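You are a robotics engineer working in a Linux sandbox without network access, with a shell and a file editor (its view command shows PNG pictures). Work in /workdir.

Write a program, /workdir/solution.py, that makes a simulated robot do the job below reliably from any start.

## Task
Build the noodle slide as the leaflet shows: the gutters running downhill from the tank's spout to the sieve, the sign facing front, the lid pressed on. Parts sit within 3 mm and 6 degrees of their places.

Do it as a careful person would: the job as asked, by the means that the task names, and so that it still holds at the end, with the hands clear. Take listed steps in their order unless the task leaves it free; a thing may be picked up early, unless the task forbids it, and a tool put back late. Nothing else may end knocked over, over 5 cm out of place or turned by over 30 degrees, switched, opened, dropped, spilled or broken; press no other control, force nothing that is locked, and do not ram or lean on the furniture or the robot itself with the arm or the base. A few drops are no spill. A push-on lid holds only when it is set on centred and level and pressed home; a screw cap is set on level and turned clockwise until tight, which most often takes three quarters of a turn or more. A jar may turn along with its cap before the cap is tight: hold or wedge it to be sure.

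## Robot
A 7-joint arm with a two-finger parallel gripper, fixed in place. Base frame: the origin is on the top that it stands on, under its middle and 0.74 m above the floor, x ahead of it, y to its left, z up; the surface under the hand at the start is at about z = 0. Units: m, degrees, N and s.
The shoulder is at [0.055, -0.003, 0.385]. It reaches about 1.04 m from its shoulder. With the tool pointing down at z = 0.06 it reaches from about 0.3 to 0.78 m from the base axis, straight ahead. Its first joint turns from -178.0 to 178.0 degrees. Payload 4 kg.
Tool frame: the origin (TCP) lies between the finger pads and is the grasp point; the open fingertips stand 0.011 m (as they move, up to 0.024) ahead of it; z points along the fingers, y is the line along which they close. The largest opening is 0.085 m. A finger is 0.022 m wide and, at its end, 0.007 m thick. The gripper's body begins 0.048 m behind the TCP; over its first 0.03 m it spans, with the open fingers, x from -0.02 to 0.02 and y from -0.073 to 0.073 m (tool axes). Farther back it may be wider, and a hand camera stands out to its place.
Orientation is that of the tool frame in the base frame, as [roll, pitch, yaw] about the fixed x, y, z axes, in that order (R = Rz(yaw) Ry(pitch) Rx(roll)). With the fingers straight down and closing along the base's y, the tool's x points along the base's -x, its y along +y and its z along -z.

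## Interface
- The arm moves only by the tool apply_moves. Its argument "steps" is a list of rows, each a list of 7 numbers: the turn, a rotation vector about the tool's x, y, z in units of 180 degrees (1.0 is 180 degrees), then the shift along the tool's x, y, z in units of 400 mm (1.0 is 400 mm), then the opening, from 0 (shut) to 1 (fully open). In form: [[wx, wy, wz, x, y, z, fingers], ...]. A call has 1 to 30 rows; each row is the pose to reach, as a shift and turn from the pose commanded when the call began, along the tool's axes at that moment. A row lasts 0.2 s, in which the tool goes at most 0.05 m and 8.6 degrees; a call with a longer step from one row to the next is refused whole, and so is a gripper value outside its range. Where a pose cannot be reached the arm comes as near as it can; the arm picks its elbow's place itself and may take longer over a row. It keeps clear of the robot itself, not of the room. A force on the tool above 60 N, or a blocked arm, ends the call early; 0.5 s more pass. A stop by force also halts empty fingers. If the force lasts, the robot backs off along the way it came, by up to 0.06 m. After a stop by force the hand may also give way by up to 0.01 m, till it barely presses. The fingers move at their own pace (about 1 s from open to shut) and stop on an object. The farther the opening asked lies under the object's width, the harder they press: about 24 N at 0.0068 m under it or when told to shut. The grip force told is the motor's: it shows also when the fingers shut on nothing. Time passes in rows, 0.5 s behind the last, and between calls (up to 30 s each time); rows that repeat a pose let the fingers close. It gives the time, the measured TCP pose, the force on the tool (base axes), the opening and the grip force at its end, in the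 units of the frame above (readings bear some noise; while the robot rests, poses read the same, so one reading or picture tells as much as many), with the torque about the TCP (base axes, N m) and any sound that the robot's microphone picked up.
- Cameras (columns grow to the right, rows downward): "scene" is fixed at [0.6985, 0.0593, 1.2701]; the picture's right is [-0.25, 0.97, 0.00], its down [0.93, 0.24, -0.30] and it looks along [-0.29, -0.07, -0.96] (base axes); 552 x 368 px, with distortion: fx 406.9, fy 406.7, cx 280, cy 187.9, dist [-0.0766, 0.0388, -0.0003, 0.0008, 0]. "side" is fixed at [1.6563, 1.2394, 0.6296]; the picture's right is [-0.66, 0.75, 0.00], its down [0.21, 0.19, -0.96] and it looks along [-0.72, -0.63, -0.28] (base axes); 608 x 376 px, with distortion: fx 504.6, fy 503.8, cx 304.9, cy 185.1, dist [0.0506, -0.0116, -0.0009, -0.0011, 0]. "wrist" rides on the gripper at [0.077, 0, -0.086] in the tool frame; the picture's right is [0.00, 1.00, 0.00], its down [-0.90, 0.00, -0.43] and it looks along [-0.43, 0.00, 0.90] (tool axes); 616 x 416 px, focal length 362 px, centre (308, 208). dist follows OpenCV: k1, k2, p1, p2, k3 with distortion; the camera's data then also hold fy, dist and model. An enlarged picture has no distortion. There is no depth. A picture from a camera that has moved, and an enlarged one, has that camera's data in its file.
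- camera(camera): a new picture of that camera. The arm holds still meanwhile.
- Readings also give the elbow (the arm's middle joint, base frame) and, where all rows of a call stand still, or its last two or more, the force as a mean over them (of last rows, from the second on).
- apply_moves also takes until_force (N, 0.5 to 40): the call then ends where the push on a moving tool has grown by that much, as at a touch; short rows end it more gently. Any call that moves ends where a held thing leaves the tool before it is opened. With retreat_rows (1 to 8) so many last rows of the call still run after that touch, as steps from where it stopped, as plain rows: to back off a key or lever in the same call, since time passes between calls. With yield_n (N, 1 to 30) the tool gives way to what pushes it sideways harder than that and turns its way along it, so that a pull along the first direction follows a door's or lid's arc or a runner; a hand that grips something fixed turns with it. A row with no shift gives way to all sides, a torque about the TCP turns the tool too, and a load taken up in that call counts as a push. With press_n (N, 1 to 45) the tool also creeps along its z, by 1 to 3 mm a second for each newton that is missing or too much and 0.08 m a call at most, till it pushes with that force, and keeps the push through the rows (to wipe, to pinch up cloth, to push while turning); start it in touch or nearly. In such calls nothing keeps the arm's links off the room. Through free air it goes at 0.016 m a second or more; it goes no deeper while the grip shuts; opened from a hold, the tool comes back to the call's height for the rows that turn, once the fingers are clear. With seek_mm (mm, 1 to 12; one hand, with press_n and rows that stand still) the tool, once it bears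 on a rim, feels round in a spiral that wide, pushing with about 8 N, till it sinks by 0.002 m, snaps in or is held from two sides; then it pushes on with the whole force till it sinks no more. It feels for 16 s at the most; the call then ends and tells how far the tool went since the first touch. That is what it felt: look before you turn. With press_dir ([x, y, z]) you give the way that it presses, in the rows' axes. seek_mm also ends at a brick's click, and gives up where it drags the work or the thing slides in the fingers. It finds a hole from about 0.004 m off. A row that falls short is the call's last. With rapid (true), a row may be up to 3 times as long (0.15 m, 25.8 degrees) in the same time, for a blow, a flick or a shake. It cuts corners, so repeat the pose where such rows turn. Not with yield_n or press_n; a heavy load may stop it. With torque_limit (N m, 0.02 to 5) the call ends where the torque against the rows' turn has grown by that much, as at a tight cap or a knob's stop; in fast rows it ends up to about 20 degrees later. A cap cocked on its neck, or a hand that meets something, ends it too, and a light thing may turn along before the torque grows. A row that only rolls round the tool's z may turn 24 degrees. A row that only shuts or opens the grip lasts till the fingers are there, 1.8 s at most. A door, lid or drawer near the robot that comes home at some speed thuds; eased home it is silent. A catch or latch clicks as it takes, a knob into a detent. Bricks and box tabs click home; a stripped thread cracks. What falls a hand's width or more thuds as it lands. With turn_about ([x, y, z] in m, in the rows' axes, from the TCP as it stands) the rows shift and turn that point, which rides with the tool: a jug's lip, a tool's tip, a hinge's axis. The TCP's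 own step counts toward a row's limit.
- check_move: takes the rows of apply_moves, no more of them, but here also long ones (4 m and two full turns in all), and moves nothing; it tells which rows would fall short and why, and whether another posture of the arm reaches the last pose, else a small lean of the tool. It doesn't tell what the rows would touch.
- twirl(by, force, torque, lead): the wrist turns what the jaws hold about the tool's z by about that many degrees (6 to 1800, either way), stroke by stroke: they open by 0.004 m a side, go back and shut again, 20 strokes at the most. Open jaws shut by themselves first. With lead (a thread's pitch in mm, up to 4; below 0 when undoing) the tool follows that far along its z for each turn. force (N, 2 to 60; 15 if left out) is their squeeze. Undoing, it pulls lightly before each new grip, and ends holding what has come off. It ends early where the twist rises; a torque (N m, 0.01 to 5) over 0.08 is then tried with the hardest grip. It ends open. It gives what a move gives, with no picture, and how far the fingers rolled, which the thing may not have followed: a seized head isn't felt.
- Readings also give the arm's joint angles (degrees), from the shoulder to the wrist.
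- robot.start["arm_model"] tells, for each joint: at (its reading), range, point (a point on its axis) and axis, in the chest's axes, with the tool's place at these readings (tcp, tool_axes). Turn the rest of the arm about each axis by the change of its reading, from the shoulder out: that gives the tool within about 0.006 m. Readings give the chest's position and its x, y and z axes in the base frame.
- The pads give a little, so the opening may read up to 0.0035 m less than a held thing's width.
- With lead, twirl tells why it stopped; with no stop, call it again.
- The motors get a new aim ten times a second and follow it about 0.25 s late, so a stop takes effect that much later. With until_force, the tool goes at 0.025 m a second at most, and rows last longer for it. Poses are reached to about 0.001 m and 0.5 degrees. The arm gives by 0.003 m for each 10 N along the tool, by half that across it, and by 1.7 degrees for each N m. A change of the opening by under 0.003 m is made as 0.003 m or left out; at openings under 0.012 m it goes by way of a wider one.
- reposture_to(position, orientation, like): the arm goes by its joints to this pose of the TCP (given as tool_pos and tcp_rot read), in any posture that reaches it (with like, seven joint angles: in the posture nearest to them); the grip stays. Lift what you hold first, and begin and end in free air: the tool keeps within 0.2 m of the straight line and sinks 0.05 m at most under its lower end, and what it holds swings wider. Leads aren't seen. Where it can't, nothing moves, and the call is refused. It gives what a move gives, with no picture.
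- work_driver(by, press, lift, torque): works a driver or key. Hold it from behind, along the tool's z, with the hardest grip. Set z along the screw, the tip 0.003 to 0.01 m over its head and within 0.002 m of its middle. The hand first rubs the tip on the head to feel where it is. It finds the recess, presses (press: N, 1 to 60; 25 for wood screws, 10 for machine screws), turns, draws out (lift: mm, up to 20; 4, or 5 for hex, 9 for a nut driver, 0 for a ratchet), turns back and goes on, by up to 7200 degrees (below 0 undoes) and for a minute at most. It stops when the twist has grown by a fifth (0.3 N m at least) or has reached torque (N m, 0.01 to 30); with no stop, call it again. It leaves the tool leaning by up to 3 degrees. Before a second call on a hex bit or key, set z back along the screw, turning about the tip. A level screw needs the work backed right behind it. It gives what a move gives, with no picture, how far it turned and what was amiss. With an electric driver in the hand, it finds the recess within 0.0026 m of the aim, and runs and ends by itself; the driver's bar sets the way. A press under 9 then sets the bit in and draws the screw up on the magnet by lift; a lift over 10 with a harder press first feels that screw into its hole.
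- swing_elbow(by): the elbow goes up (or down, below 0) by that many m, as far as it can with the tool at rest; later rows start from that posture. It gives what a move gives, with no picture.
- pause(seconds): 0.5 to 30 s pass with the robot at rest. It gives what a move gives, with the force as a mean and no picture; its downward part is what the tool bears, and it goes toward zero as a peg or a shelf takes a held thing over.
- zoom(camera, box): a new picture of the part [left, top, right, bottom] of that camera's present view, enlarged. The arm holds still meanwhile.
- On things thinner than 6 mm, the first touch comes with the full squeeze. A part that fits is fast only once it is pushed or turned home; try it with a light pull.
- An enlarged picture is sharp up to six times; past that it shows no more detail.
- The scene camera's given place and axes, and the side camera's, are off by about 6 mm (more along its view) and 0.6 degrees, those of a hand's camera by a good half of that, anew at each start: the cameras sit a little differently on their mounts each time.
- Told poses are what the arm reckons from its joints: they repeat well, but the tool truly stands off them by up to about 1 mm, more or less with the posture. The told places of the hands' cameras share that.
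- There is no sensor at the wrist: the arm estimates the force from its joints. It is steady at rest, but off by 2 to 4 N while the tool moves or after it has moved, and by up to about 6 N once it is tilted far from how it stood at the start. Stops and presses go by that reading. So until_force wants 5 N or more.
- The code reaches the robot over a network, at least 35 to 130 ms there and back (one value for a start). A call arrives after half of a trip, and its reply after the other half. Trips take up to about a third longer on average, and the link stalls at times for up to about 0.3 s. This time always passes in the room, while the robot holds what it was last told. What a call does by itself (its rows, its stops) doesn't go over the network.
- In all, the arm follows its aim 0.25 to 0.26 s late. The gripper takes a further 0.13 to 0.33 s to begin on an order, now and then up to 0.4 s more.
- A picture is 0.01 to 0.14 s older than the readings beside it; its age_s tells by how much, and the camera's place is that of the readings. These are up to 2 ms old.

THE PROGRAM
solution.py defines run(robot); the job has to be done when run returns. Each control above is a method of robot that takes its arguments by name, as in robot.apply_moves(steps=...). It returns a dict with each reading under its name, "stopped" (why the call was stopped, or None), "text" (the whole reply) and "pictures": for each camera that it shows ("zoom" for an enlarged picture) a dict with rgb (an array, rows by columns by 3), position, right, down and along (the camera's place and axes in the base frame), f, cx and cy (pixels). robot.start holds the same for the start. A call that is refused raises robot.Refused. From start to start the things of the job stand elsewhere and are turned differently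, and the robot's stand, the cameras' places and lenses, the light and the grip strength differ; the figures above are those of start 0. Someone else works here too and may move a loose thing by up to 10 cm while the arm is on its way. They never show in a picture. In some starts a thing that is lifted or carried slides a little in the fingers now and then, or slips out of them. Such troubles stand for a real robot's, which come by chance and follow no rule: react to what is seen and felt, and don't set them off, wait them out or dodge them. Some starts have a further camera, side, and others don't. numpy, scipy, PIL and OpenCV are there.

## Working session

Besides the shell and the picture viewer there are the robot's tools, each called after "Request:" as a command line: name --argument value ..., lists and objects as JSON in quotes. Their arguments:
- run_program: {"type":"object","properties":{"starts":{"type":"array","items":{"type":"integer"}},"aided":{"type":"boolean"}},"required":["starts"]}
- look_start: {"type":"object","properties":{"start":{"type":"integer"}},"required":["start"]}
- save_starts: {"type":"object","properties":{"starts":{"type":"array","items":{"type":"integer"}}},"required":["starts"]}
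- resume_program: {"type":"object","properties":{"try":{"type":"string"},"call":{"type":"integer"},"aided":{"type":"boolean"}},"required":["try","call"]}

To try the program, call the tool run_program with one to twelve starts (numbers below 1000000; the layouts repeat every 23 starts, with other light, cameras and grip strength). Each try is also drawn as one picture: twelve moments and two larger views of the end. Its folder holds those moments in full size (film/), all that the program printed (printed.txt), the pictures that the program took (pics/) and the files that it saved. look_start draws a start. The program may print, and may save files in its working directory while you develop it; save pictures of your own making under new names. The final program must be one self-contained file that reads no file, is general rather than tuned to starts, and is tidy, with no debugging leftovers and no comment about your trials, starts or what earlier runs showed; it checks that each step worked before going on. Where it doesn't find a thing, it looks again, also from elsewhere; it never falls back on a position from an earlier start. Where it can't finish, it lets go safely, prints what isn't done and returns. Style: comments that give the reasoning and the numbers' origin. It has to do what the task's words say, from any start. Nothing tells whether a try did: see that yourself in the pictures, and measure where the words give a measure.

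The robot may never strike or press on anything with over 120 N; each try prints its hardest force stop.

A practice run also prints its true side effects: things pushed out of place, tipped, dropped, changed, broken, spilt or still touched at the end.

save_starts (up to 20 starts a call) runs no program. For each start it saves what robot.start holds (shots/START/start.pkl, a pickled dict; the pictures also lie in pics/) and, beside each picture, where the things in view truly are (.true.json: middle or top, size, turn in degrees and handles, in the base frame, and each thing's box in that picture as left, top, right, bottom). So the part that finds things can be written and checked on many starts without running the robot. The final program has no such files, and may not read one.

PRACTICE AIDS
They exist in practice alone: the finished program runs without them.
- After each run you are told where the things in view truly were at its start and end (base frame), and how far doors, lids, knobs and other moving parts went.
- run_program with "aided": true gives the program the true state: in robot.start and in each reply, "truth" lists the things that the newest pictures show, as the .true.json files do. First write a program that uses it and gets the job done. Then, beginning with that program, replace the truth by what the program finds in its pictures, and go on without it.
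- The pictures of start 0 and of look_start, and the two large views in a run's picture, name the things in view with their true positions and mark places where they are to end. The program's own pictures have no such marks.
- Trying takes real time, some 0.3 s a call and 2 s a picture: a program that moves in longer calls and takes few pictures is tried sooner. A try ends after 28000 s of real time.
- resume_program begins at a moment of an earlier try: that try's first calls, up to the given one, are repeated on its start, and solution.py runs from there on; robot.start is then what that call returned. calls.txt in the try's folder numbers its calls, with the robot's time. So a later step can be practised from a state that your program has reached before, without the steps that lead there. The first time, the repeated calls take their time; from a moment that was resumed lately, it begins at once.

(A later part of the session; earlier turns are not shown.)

```bash
cd /workdir && ls && cat build.sh && wc -l src/*.py dev/*.py && cat src/a_head.py src/b_shapes.py
```

```text
build.sh
dev
pics
runs
shots
solution.py
src
start0
view
#!/bin/bash
# build.sh [final] [extra.py]
cd /workdir; cat src/*.py > solution.py
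if [ "$1" != final ]; then cat dev/hook.py $1 >> solution.py; fi
python3 -c "import ast;ast.parse(open('solution.py').read())" && wc -l solution.py
    70 src/a_head.py
   259 src/b_shapes.py
   149 src/c_space.py
   110 src/d_grips.py
    42 src/e_colours.py
   167 src/f_sight.py
   121 src/g_search.py
    79 src/h_arm.py
   136 src/i_bench.py
   144 src/j_job.py
  1277 dev/_all.py
    40 dev/base.py
    29 dev/geo.py
    21 dev/gmm.py
    68 dev/hook.py
    23 dev/kin.py
     9 dev/lib.py
    18 dev/m_board.py
    27 dev/m_env.py
    27 dev/m_more.py
    53 dev/m_parts.py
   127 dev/metro.py
    13 dev/montage.py
    27 dev/rep.py
    15 dev/show.py
    14 dev/t_boot.py
     9 dev/t_cls.py
    29 dev/t_col.py
    18 dev/t_find.py
     7 dev/t_fing.py
    11 dev/t_leaf.py
    33 dev/t_motion.py
    29 dev/t_plan.py
    11 dev/t_prof.py
    21 dev/t_train.py
    17 dev/truth.py
    25 dev/vis.py
    20 dev/x_prec.py
  3295 total
"""Builds the noodle slide in the leaflet's order.

Every part has a small mesh model. The hand camera finds a part by its colours
and then fits the model's edges to the pictures: on the table, in the fingers
and in its place. A planner picks a grip that is clear of everything both where
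the part is and where it goes. Lengths are in metres unless a comment says mm.
"""
import functools
import heapq
import itertools

import cv2
import numpy as np
from scipy.spatial.transform import Rotation

MM = 0.001
UP = np.array([0.0, 0.0, 1.0])


# ---------------------------------------------------------------- rigid poses

def pose(point=(0, 0, 0), axes=np.eye(3)):
    result = np.eye(4)
    result[:3, :3], result[:3, 3] = axes, point
    return result


def shift(x=0.0, y=0.0, z=0.0):
    return pose((x, y, z))


def turn(axis, degrees):
    return pose(axes=Rotation.from_euler(axis, degrees, degrees=True).as_matrix())


def inverse(frame):
    return pose(-frame[:3, :3].T @ frame[:3, 3], frame[:3, :3].T)


def apply(frame, points):
    return points @ frame[:3, :3].T + frame[:3, 3]


def nudge(vector):
    """The pose of a small shift and rotation vector."""
    return pose(vector[:3], Rotation.from_rotvec(vector[3:]).as_matrix())


def twist(frame):
    return np.r_[frame[:3, 3], Rotation.from_matrix(frame[:3, :3]).as_rotvec()]


def apart(a, b):
    """Distance and angle in degrees between two poses."""
    step = twist(inverse(a) @ b)
    return np.linalg.norm(step[:3]), np.degrees(np.linalg.norm(step[3:]))


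def raised(frame, height):
    return shift(z=height) @ frame


def unit(vectors):
    return vectors / np.maximum(np.linalg.norm(vectors, axis=-1, keepdims=True), 1e-12)


def wrap(degrees):
    return (degrees + 180) % 360 - 180


# --------------------------------------------------------------------- shapes
# Sizes are in mm, measured by fitting these models to close-up pictures.

TABLE, WOOD, CREAM, GREEN, BROWN, WHITE, BLUE, WEAVE, HOLE, PAPER, PRINT, UNKNOWN = range(12)


class Shape:
    """A coloured mesh for the camera, and boxes and tubes for clearance checks."""

    def __init__(self, name, turns=1):
        self.name = name
        self.turns = turns  # symmetry about z: it looks the same this often in a turn (0: round)
        self.vertices, self.faces, self.colours, self.solids = [], [], [], []

    def sweep(self, rings, colours, frame=np.eye(4)):
        """Joins rings of points by four-sided faces."""
        rings = np.array(rings, float) * MM
        count, size = rings.shape[:2]
        first = sum(map(len, self.vertices))
        ring, at = np.meshgrid(np.arange(count - 1) * size, np.arange(size), indexing="ij")
        after = (at + 1) % size
        corners = np.stack([ring + at, ring + after, ring + size + after, ring + size + at], -1)
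        colours = np.array(colours)
        self.vertices.append(apply(frame, rings.reshape(-1, 3)))
        self.faces.append(first + corners.reshape(-1, 4))
        self.colours.append(np.broadcast_to(
            colours[:, None] if colours.ndim == 1 else colours, ring.shape).ravel())
        return self

    def lathe(self, profile, colours, frame=np.eye(4), sides=32):
        """A round body from (radius, height) pairs."""
        angles = np.arange(sides) * 2 * np.pi / sides
        # Corners stand out by as much as the flats fall short of the circle.
        circle = np.c_[np.cos(angles), np.sin(angles)] * 2 / (1 + np.cos(np.pi / sides))
        return self.sweep([np.c_[r * circle, np.full(sides, z)] for r, z in profile], colours, frame)

    def prism(self, profile, colours, frame=np.eye(4)):
        """A four-sided body from (half length, half width, height) triples."""
        return self.sweep([[(a, b, z), (-a, b, z), (-a, -b, z), (a, -b, z)] for a, b, z in profile],
                          colours, frame)

    def block(self, a, b, low, high, colours, frame=np.eye(4)):
        self.prism([(0, 0, low), (a, b, low), (a, b, high), (0, 0, high)], colours, frame)
        return self.solid_box(a, b, low, high, frame)

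    def patch(self, a, b, colour, frame):
        """A flat mark on a face, such as the mouth of a hole."""
        return self.prism([(a, b, 0.02), (0, 0, 0.02)], colour, frame)

    def solid_box(self, a, b, low, high, frame=np.eye(4)):
        centre = frame @ shift(z=(low + high) / 2 * MM)
        self.solids.append((centre, np.array([a, b, (high - low) / 2]) * MM, False))
        return self

    def solid_tube(self, inner, outer, low, high, frame=np.eye(4)):
        centre = frame @ shift(z=(low + high) / 2 * MM)
        middle, half = ((outer + inner) / 2, (outer - inner) / 2) if inner else (0, outer)
        self.solids.append((centre, np.array([middle, half, (high - low) / 2]) * MM, True))
        return self

    def finish(self):
        """Lists the edges with the two faces that meet in each."""
        self.vertices, self.faces, self.colours = map(
            np.concatenate, (self.vertices, self.faces, self.colours))
        quads = self.vertices[self.faces]
        self.normals = unit(np.cross(quads[:, 2] - quads[:, 0], quads[:, 3] - quads[:, 1]))
        sides = {}
        for face, corners in enumerate(self.faces):
            for ends in zip(corners, np.roll(corners, -1)):
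                sides.setdefault(tuple(sorted(ends)), []).append(face)
        edges = np.array([(*ends, faces[0], faces[-1]) for ends, faces in sides.items()])
        length = np.linalg.norm(self.vertices[edges[:, 0]] - self.vertices[edges[:, 1]], axis=1)
        self.edges = edges[length > 0.1 * MM]
        left, right = self.edges[:, 2], self.edges[:, 3]
        # An edge shows where the surface bends by over 25 degrees, changes colour or ends.
        self.marked = (((self.normals[left] * self.normals[right]).sum(1) < 0.9)
                       | (self.colours[left] != self.colours[right]) | (left == right))
        low, high = self.vertices.min(0), self.vertices.max(0)
        self.centre, self.height = (low + high) / 2, high[2]
        self.radius = np.linalg.norm(self.vertices - self.centre, axis=1).max()
        return self

    def balls(self):
        """Rows of (x, y, z, radius) that fill the solids, for checks of a moving body."""
        def spread(reach, radius):
            return np.linspace(-reach, reach, 1 + int(np.ceil(2 * reach / max(1.3 * radius, 6 * MM))))

        result = []
        for frame, (a, b, c), round_ in self.solids:
            radius = min(b, c) if round_ else min(a, b, c, 10 * MM)
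            if round_:
                ring = a + b - radius
                angles = spread(np.pi * ring, radius) / max(ring, 1e-9)
                points = [(ring * np.cos(angle), ring * np.sin(angle), z)
                          for angle in angles for z in spread(c - radius, radius / 2)]
            else:
                points = list(itertools.product(*(spread(half - radius, radius) for half in (a, b, c))))
            result.append(np.c_[apply(frame, np.array(points)), np.full(len(points), radius)])
        return np.concatenate(result)


def at_mm(x=0.0, y=0.0, z=0.0):
    return shift(x * MM, y * MM, z * MM)


# The board's x runs along it, away from the tank; its inscribed front faces -y.
BOARD_TOP = 26
POLE_HOLES = {1: (-40, -75.5), 2: (105, -75.5), 3: (165, 17.5),
              4: (70, 77.5), 5: (-75, 77.5), 6: (-187, 77.5)}
SIGN_HOLE = (-85, 7.5)
CUP_RINGS = ((-5, 2.5), (85, 2.5))
TUB_RING = (-148, -63.7)
RACK_TOP = 22
RACK_HOLES = [(x, y) for x in (-90, -30, 30) for y in (-30, 30)]
RACK_SIGN_HOLE = (95, 30)
TENON = 15  # every peg is this long, and ends in a 3 mm taper
GUTTER_RIM = at_mm(z=40.3) @ turn("y", 5)  # the channel falls by 5 degrees towards +x


def board_shape():
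    shape = Shape("board").block(220, 127.5, 0, BOARD_TOP, WOOD)
    for hole in POLE_HOLES.values():
        shape.patch(7.2, 7.2, HOLE, at_mm(*hole, BOARD_TOP))
    shape.patch(5.2, 5.2, HOLE, at_mm(*SIGN_HOLE, BOARD_TOP))
    for centre, inner, outer in [(c, 25.5, 29.9) for c in CUP_RINGS] + [(TUB_RING, 56.1, 61)]:
        frame = at_mm(*centre, BOARD_TOP)
        shape.lathe([(outer, 0), (outer, 5.5), (inner, 5.5), (inner, 0)], BROWN, frame)
        shape.solid_tube(inner, outer, 0, 6, frame)
    return shape.finish()


def rack_shape():
    shape = Shape("rack").block(115, 55, 0, RACK_TOP, WOOD)
    for hole in RACK_HOLES:
        shape.patch(7.7, 7.7, HOLE, at_mm(*hole, RACK_TOP))
    shape.patch(5.7, 5.7, HOLE, at_mm(*RACK_SIGN_HOLE, RACK_TOP))
    return shape.solid_box(137, 11, 0, 6).finish()  # with the tabs that screw it down


def pole_shape(rings):
    top = 35 + 40 * rings
    shape = Shape(f"{rings}-ring pole", turns=4)
    shape.prism([(0, 0, 0), (5.2, 5.2, 0), (7, 7, 3), (7, 7, TENON)], CREAM)
    shape.prism([(7, 7, top - TENON), (7, 7, top - 3), (5.2, 5.2, top), (0, 0, top)], CREAM)
    profile = [(0, TENON), (13.7, TENON), (14.45, TENON + 0.8)]
    for ring in range(rings):
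        profile += [(14.45, 36.2 + 40 * ring), (14.9, 37.5 + 40 * ring), (14.45, 38.8 + 40 * ring)]
    profile += [(14.45, top - TENON - 0.8), (13.7, top - TENON), (0, top - TENON)]
    shape.lathe(profile, GREEN, sides=24)
    return shape.solid_tube(0, 14.7, TENON, top - TENON).solid_box(7, 7, 0, top).finish()


def gutter_shape():
    angles = np.linspace(np.pi, 0, 13)
    rings = [[(x, r * np.cos(a), -r * np.sin(a)) for x, r in ((-85, 18), (85, 18), (85, 22), (-85, 22))]
             for a in angles]
    rings = [[np.mean(rings[0], 0)] * 4] + rings + [[np.mean(rings[-1], 0)] * 4]
    colours = [[CREAM] * 4] + [[CREAM, CREAM, GREEN, CREAM]] * 12 + [[CREAM] * 4]
    shape = Shape("gutter").sweep(rings, colours, GUTTER_RIM)
    # The high end is closed by a dark green wall.
    wall = [[(x, r * np.cos(a), 0.05 - r * np.sin(a) - (0 if r else 8)) for a in angles]
            for x, r in ((-84, 0), (-84, 19), (-78, 19), (-78, 0))]
    shape.sweep(wall, GREEN, GUTTER_RIM).block(17, 17, 0, 20, WOOD)
    for half_width, depth in ((22, 7), (19.5, 14), (13, 22)):
        shape.solid_box(85, half_width, -depth, 0, GUTTER_RIM)
    return shape.finish()


def tank_shape():
    spout = at_mm(29, 0, 31.5) @ turn("y", 101.5)
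    shape = Shape("tank").block(17, 17, 0, 20, WOOD)
    shape.lathe([(0, 20), (28, 20), (28, 80), (23.9, 80), (23.9, 25), (0, 25)], GREEN)
    shape.lathe([(0, -4), (5, -4), (5, 27.7), (0, 27.7)], CREAM, spout, sides=16)
    return shape.solid_tube(0, 28, 20, 80).solid_tube(0, 5, 0, 28, spout).finish()


def lid_shape():
    profile = [(0, 0), (21.2, 0), (24, 4), (24, 7), (28.9, 7), (28.9, 12), (8.9, 12),
               (8.9, 26.6), (7.4, 28.1), (0, 28.1)]
    shape = Shape("lid", turns=0).lathe(profile, [WOOD] * 6 + [BROWN] * 3)
    return shape.solid_tube(0, 24, 0, 7).solid_tube(0, 29, 7, 12).solid_tube(0, 9, 12, 28).finish()


def sign_shape():
    """Its lettered face looks along -y, as the board's front does."""
    shape = Shape("sign").prism([(0, 0, 0), (3.2, 3.2, 0), (5, 5, 3), (5, 5, TENON)], BROWN)
    shape.block(11.8, 11.6, TENON, 22.8, BROWN).block(5.7, 5.5, 22.8, 65.3, BROWN)
    shape.block(19.9, 5.5, 65.3, 174.8, BLUE)
    face = at_mm(y=-5.5) @ turn("x", 90)
    shape.patch(19.8, 3, WHITE, face @ at_mm(y=68.4)).patch(9, 42, PRINT, face @ at_mm(y=127))
    return shape.solid_box(5, 5, 0, TENON).finish()


def cup_shape():
    profile = [(0, 0), (24.45, 0), (24.45, 24), (24.45, 35.9), (24.45, 48), (20.85, 48), (20.85, 5.2), (0, 5.2)]
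    shape = Shape("cup", turns=0).lathe(profile, [WHITE, WHITE, BLUE] + [WHITE] * 4)
    return shape.solid_tube(20.8, 24.5, 0, 48).solid_tube(0, 24, 0, 5).finish()


def tub_shape():
    profile = [(0, 0), (55, 0), (55, 10.6), (55, 13.2), (55, 26.6), (55, 29.2), (55, 36), (49.8, 36),
               (49.8, 5), (0, 5)]
    shape = Shape("tub", turns=0).lathe(profile, [WOOD, WOOD, BROWN, WOOD, BROWN] + [WOOD] * 4)
    return shape.solid_tube(49.8, 55, 0, 36).solid_tube(0, 55, 0, 5).finish()


def sieve_shape():
    profile = [(0, 0), (36.2, 0), (46, 22), (55.8, 22), (55.8, 36), (51.7, 36), (51.7, 26), (43.8, 26),
               (33.9, 4), (0, 4)]
    shape = Shape("sieve", turns=0).lathe(profile, WEAVE)
    shape.solid_tube(51.7, 55.8, 22, 36).solid_tube(43, 55, 22, 26)
    return shape.solid_tube(34, 44, 4, 22).solid_tube(0, 37, 0, 4).finish()


def leaflet_shape():
    """A sheet that leans back on a strut, with its foot along y."""
    sheet = at_mm(z=4) @ turn("y", -28)
    shape = Shape("leaflet").block(1, 209, 0, 305, PAPER, sheet)
    return shape.solid_box(60, 209, 0, 100, at_mm(x=-120)).finish()


def stand_shape():
    """The plate, pedestal, first link and post of the robot's own stand."""
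    shape = Shape("stand").block(103, 173, 75, 101, UNKNOWN, at_mm(22.5, 42.5))
    for x, y, radius, high in ((60, 0, 80, 75), (60, 0, 50, 440), (-44, 169, 28, 1000)):
        shape.lathe([(radius, 0), (radius, high), (0, high)], UNKNOWN, at_mm(x, y), sides=16)
        shape.solid_tube(0, radius, 0, high, at_mm(x, y))
    return shape.finish()


def fingertip(gap):
    """How far the tips stand ahead of the TCP: the fingers swing on 57 mm links."""
    return 24.3 - 57.15 + np.sqrt(57.15 ** 2 - (gap / 2 - 5.3) ** 2)


@functools.cache
def hand_shape(gap, shut):
    """The hand in the tool frame; its pads reach as far as they will when shut to `shut`."""
    shape, tip, half = Shape("hand"), fingertip(gap), gap / 2
    for side in (1, -1):
        shape.block(11, 3.75, tip - 37, fingertip(shut), UNKNOWN, at_mm(y=side * (half + 3.75)))
        shape.block(8, 3, tip - 37, tip - 6, UNKNOWN, at_mm(y=side * (half + 8)))
        shape.block(14, 9, tip - 54, tip - 34, UNKNOWN, at_mm(y=side * (half + 9)))
    shape.block(20, half + 31, -90, min(tip - 52, -48), UNKNOWN)
    for side in (1, -1):
        shape.block(20, 9, -60, tip - 48, UNKNOWN, at_mm(y=side * (half + 20)))
    shape.solid_tube(0, 41, -145, -78).solid_tube(0, 48, -330, -140)
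    shape.solid_box(25, 23, -113, -77, at_mm(x=78))  # the camera
    shape.solid_box(48, 49, -166, -124, at_mm(x=48)).solid_box(12, 21, -123, -79, at_mm(x=-47))
    return shape.finish()


LEAFLET, STAND = leaflet_shape(), stand_shape()
BOARD, RACK, GUTTER, TANK, LID = board_shape(), rack_shape(), gutter_shape(), tank_shape(), lid_shape()
SIGN, CUP, TUB, SIEVE = sign_shape(), cup_shape(), tub_shape(), sieve_shape()
POLES = {rings: pole_shape(rings) for rings in range(1, 7)}
```

```bash
cd /workdir && cat src/c_space.py src/d_grips.py
```

```text
# ---------------------------------------------------------- reach and clearance

SHOULDER = np.array([0.06, 0.0, 0.385])  # this and the links' lengths are from arm_model
UPPER_ARM, FOREARM, WRIST_TO_TCP = 0.4208, 0.3143, 0.3095
# Shoulder to wrist: the elbow's limits allow 0.243 to 0.735.
SHORTEST, LONGEST = 0.252, 0.722
FAR = 0.03  # gaps wider than this are all equally good


class Thing:
    def __init__(self, shape, frame=np.eye(4)):
        self.shape, self.pose = shape, frame

    @property
    def middle(self):
        return apply(self.pose, self.shape.centre)


class Obstacles:
    """The solids of some things, ready for many distance checks."""

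    def __init__(self, things):
        solids = [(thing.pose @ frame, half, round_, owner) for owner, thing in enumerate(things)
                  for frame, half, round_ in thing.shape.solids]
        frames, self.halves, self.round, self.owners = map(np.array, zip(*solids))
        self.axes, self.centres = frames[:, :3, :3], frames[:, :3, 3]
        self.own_stand = np.array([thing.shape is STAND for thing in things])
        bounds = self.halves.copy()
        bounds[self.round, :2] = bounds[self.round, :2].sum(1, keepdims=True)
        self.bounds = np.einsum("sij,sj->si", np.abs(self.axes), bounds)

    def ball_gaps(self, centres, radii):
        """For each thing, its least distance to any of the balls, up to FAR."""
        low, high = (centres - radii[:, None]).min(0) - FAR, (centres + radii[:, None]).max(0) + FAR
        near = ((self.centres + self.bounds > low) & (self.centres - self.bounds < high)).all(1)
        local = (centres - self.centres[near, None]) @ self.axes[near]
        halves, round_ = self.halves[near, None], self.round[near]
        beyond = np.abs(local) - halves
        off_wall = np.hypot(local[round_, :, 0], local[round_, :, 1]) - halves[round_, :, 0]
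        beyond[round_, :, 0] = -1
        beyond[round_, :, 1] = np.abs(off_wall) - halves[round_, :, 1]
        distance = np.linalg.norm(np.maximum(beyond, 0), axis=2) + np.minimum(beyond.max(2), 0)
        result = np.full(len(self.own_stand), FAR)
        np.minimum.at(result, self.owners[near], (distance - radii).min(1, initial=FAR))
        return result

    def part_gaps(self, shape, frame):
        return self.ball_gaps(apply(frame, shape.balls[:, :3]), shape.balls[:, 3])

    def gaps(self, tool, hand, load=None):
        """The same for the hand, the forearm and `load`, a thing posed in the tool frame."""
        elbow, wrist = elbow_and_wrist(tool)
        # The robot swings its elbow clear of its own stand by itself.
        forearm = self.ball_gaps(np.linspace(wrist, elbow, 7), np.linspace(0.055, 0.07, 7))
        result = np.minimum(np.where(self.own_stand, FAR, forearm), self.part_gaps(hand, tool))
        return np.minimum(result, self.part_gaps(load.shape, tool @ load.pose)) if load else result


def elbow_and_wrist(tools):
    """Where these joints are with the elbow straight up, the arm's usual posture."""
    wrist = tools[..., :3, 3] - WRIST_TO_TCP * tools[..., :3, 2]
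    span = np.linalg.norm(wrist - SHOULDER, axis=-1, keepdims=True)
    along = (wrist - SHOULDER) / span
    foot = (UPPER_ARM ** 2 - FOREARM ** 2 + span ** 2) / (2 * span)
    upward = unit(UP - along * along[..., 2:])
    return SHOULDER + foot * along + np.sqrt(np.maximum(UPPER_ARM ** 2 - foot ** 2, 0)) * upward, wrist


def polar(tools, near=0.0):
    """Tool poses as the arm sees them: the wrist's bearing and distance, the TCP's height,
    then the tool's tilt (two numbers) and spin relative to the plane of the arm."""
    wrist = tools[..., :3, 3] - WRIST_TO_TCP * tools[..., :3, 2] - SHOULDER
    bearing = np.arctan2(wrist[..., 1], wrist[..., 0])
    axes = Rotation.from_rotvec(-bearing[..., None] * UP).as_matrix() @ tools[..., :3, :3]
    hinge = np.cross(-UP, axes[..., 2])
    tilt = unit(hinge) * np.arccos(np.clip(-axes[..., 2, 2:], -1, 1))
    upright = Rotation.from_rotvec(-tilt).as_matrix() @ axes
    spin = near + wrap(np.degrees(np.arctan2(upright[..., 1, 0], upright[..., 0, 0])) - near)
    return np.stack([np.degrees(bearing), np.hypot(wrist[..., 0], wrist[..., 1]), tools[..., 2, 3],
                     np.degrees(tilt[..., 0]), np.degrees(tilt[..., 1]), spin], -1)


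def unpolar(bearing, distance, height, tilt_x, tilt_y, spin):
    """The inverse of polar; the wrist is moved in or out as far as the arm's reach demands."""
    tool = (turn("z", bearing) @ nudge(np.radians([0, 0, 0, tilt_x, tilt_y, 0]))
            @ turn("z", spin) @ turn("x", 180))
    rise = height - WRIST_TO_TCP * tool[2, 2] - SHOULDER[2]
    distance = np.clip(distance, *np.sqrt(np.maximum(np.square([SHORTEST, LONGEST]) - rise ** 2, 0.01)))
    wrist = SHOULDER + apply(turn("z", bearing), np.array([distance, 0, rise]))
    return pose(wrist + WRIST_TO_TCP * tool[:3, 2], tool[:3, :3])


def strain(tools):
    """A cost for awkward tool poses, infinite for those out of reach."""
    elbow, wrist = elbow_and_wrist(tools)
    span = np.linalg.norm(wrist - SHOULDER, axis=-1)
    bend = np.degrees(np.arccos(np.clip((unit(wrist - elbow) * tools[..., :3, 2]).sum(-1), -1, 1)))
    bearing, _, _, tilt_x, tilt_y, spin = np.moveaxis(np.abs(polar(tools)), -1, 0)
    # Past a spin of about 135 degrees the arm swings its elbow sideways to spare its last joint.
    cost = (np.hypot(tilt_x, tilt_y) / 40 + tilt_x / 80 + spin / 300 + np.maximum(spin - 120, 0) / 12
            + np.maximum(0.27 - span, 0) * 30 + np.maximum(span - 0.69, 0) * 30)
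    feasible = (span > SHORTEST) & (span < LONGEST) & (bend < 112) & (spin < 165) & (bearing < 135)
    return np.where(feasible, cost, np.inf)


def line(start, end, step=0.01):
    """Poses from `start` to `end`, about `step` or 2 degrees apart, without the first."""
    distance, angle = apart(start, end)
    count = 1 + int(max(distance / step, angle / 2))
    return [start @ nudge(twist(inverse(start) @ end) * share) for share in np.linspace(0, 1, count + 1)[1:]]


def route(start, end, spin, hand, load, obstacles):
    """Legs of a way between two poses: up, round the base and down again.

    Takes the lowest way that keeps 25 mm clear, or else the one that keeps most clear.
    """
    def room(tool):
        return obstacles.gaps(tool, hand, load).min()

    ends = polar(start, spin), polar(end)
    count = 2 + int(np.max(np.abs(ends[1] - ends[0]) / [2.5, 0.02, 0.02, 5, 5, 8]))
    shares = np.linspace(0, 1, count)[:, None]
    wanted = [min(0.025, room(tool) - 0.001) for tool in (start, end)]
    options = sorted(itertools.product(np.arange(min(start[2, 3], end[2, 3]), 0.64, 0.03),
                                       (0, 0.08, -0.08, 0.16)), key=lambda o: o[0] + abs(o[1]) * 0.7)
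    best, best_lack = None, np.inf
    for level, bulge in options:
        numbers = ends[0] + (ends[1] - ends[0]) * shares
        numbers[:, 1:2] += bulge * np.sin(np.pi * shares)
        numbers[:, 2] = np.linspace(max(level, start[2, 3]), max(level, end[2, 3]), count)
        arc = [unpolar(*row) for row in numbers]
        elbow, wrist = elbow_and_wrist(np.array(arc))
        if (unit(wrist - elbow) * np.array(arc)[:, :3, 2]).sum(1).min() < np.cos(np.radians(114)):
            continue
        # Close to either end, the way needn't be roomier than that end is.
        lack = 0.0
        for tool in arc[1:-1] + line(start, arc[0], 0.03) + line(end, arc[-1], 0.03):
            need = min(0.025, *(near + 0.1 * apart(tool, at)[0] for near, at in zip(wanted, (start, end))))
            lack = max(lack, need - room(tool))
            if lack >= best_lack:
                break
        if lack < best_lack:
            best, best_lack = [line(start, arc[0]), arc[1:], line(arc[-1], end)], lack
        if best_lack == 0:
            break
    return best if best_lack < 0.015 else None


# ---------------------------------------------------------------------- grips

HOVER = 0.075  # backed off this far, the hand has its grasp point mid-picture


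class Grip:
    """The tool's pose in a part's frame, with the part's width and the opening to come in with (mm)."""

    def __init__(self, frame, width, opening, cost):
        self.pose, self.width, self.opening, self.cost = frame, width, opening, cost


def pinches(point, width, depth, headings, pitches, rolls=(0,), margins=(9, 4), cost=0.0):
    """Grips from above at `point`, which lies `depth` behind the fingertips.

    The heading is the camera's side; the pitch turns the hand about its closing line.
    """
    result = []
    for heading, pitch, roll, margin in itertools.product(headings, pitches, rolls, margins):
        frame = (at_mm(*point) @ turn("z", heading) @ turn("x", 180 + roll) @ turn("y", pitch)
                 @ at_mm(z=depth - fingertip(width)))
        extra = abs(roll) / 15 + (margins[0] - margin) / 8
        result.append(Grip(frame, width, round(min(width + 2 * margin, 85)), cost + extra))
    return result


@functools.cache
def grips(shape):
    round_about, slight = range(0, 360, 15), (0, -8, 8, -16, 16, -24, 24, -32, 32)
    steep = slight + (-45, 45, -60, 60, -75, 75, -90, 90)
    if shape is CUP:
        return pinches((0, 0, 33), 49, 15, round_about, steep)
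    if shape is TANK:
        # With the spout on the camera's side, the tank's turn can be seen in the hand.
        return [grip for heading in round_about for grip in pinches(
            (0, 0, 62), 56, 16, [heading], steep, cost=max(abs(wrap(heading)) - 40, 0) / 40)]
    if shape is LID:
        return [grip for depth in (5, 3) for grip in pinches(
            (0, 0, 20), 17.8, depth, round_about, slight, cost=(5 - depth) / 4)]
    if shape in (TUB, SIEVE):
        # Both are wider than the hand opens, so it pinches the wall; the sieve's is 10 mm deep.
        radius, width, height, depths = (52.4, 5.2, 26, (10,)) if shape is TUB else (53.7, 4.1, 32, (4, 2))
        return [grip for angle, depth in itertools.product(round_about, depths) for grip in pinches(
            (radius * np.cos(np.radians(angle)), radius * np.sin(np.radians(angle)), height), width, depth,
            (angle + 90, angle - 90), slight, margins=(7, 4), cost=(depths[0] - depth) / 4)]
    if shape is GUTTER:
        # Taken a little towards the camera's end, that end stays in the picture.
        return [grip for side in (1, -1) for grip in pinches(
            apply(GUTTER_RIM, np.array([side * 12 * MM, 0, 0])) / MM, 44, 15, [90 - side * 90], slight,
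            rolls=(0, -8, 8, -16, 16, -24, 24), margins=(7, 3))]
    if shape is SIGN:
        every = range(-105, 106, 15)
        return [grip for height, cost in ((152, 0), (120, 0.3), (90, 0.6)) for depth in (14, 6, 3)
                for width, headings in ((39.8, (90, 270)), (11, (0, 180)))
                for grip in pinches((0, 0, height), width, depth, headings, every, cost=cost + (14 - depth) / 20)]
    top = shape.height / MM - TENON
    return [grip for depth in (16, 9) for grip in pinches(
        (0, 0, top - 17), 29, depth, round_about, steep, cost=(16 - depth) / 10)]


def crowding(tool, grip, obstacles):
    """A cost for how close the hand comes to things on its way in to `tool`."""
    hand, back = hand_shape(grip.opening, round(grip.width)), tool @ shift(z=-HOVER)
    gaps = 0.02
    for frame in (tool, tool @ shift(z=-0.02), tool @ shift(z=-0.045), back, raised(tool, 0.03),
                  raised(tool, 0.08), raised(back, 0.08)):
        gaps = np.minimum(gaps, obstacles.gaps(frame, hand))
        if gaps.min() < 0.5 * MM:
            return np.inf
    return (3 * (1 - gaps / 0.02) ** 3).sum()


def plans(shape, start, goals, others):
    """Yields (cost, grip, goal) for moving a part from `start` to one of `goals`, best first.

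    Reach is cheap to judge and clearance is not, so clearance is worked out only for
    those pairs that are still the best on what is known of them.
    """
    choices = grips(shape)
    frames = np.array([grip.pose for grip in choices])

    def reach(frame):
        return np.maximum(strain(frame @ frames), strain(frame @ frames @ shift(z=-HOVER)))

    first = reach(start) + [grip.cost for grip in choices]
    costs = first + np.array([reach(goal) for goal in goals])
    queue = [(costs[at, which], 0, which, at) for at, which in zip(*np.nonzero(np.isfinite(costs)))]
    heapq.heapify(queue)
    scenes = [Obstacles(others + [Thing(shape, frame)]) for frame in (start, *goals)]
    known = {}
    while queue:
        cost, checked, which, at = heapq.heappop(queue)
        grip = choices[which]
        if checked == 2:
            yield cost, grip, goals[at]
            continue
        tool = (goals[at] if checked else start) @ grip.pose
        key = (np.round(tool, 5) + 0.0).tobytes(), grip.opening
        if key not in known:
            known[key] = crowding(tool, grip, scenes[at + 1 if checked else 0])
        if np.isfinite(known[key]):
            heapq.heappush(queue, (cost + known[key], checked + 1, which, at))


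def alike(shape, frame):
    """The poses in which a part looks the same as in `frame`."""
    count = shape.turns or 24
    return [frame @ turn("z", 360 * step / count) for step in range(count)]
```

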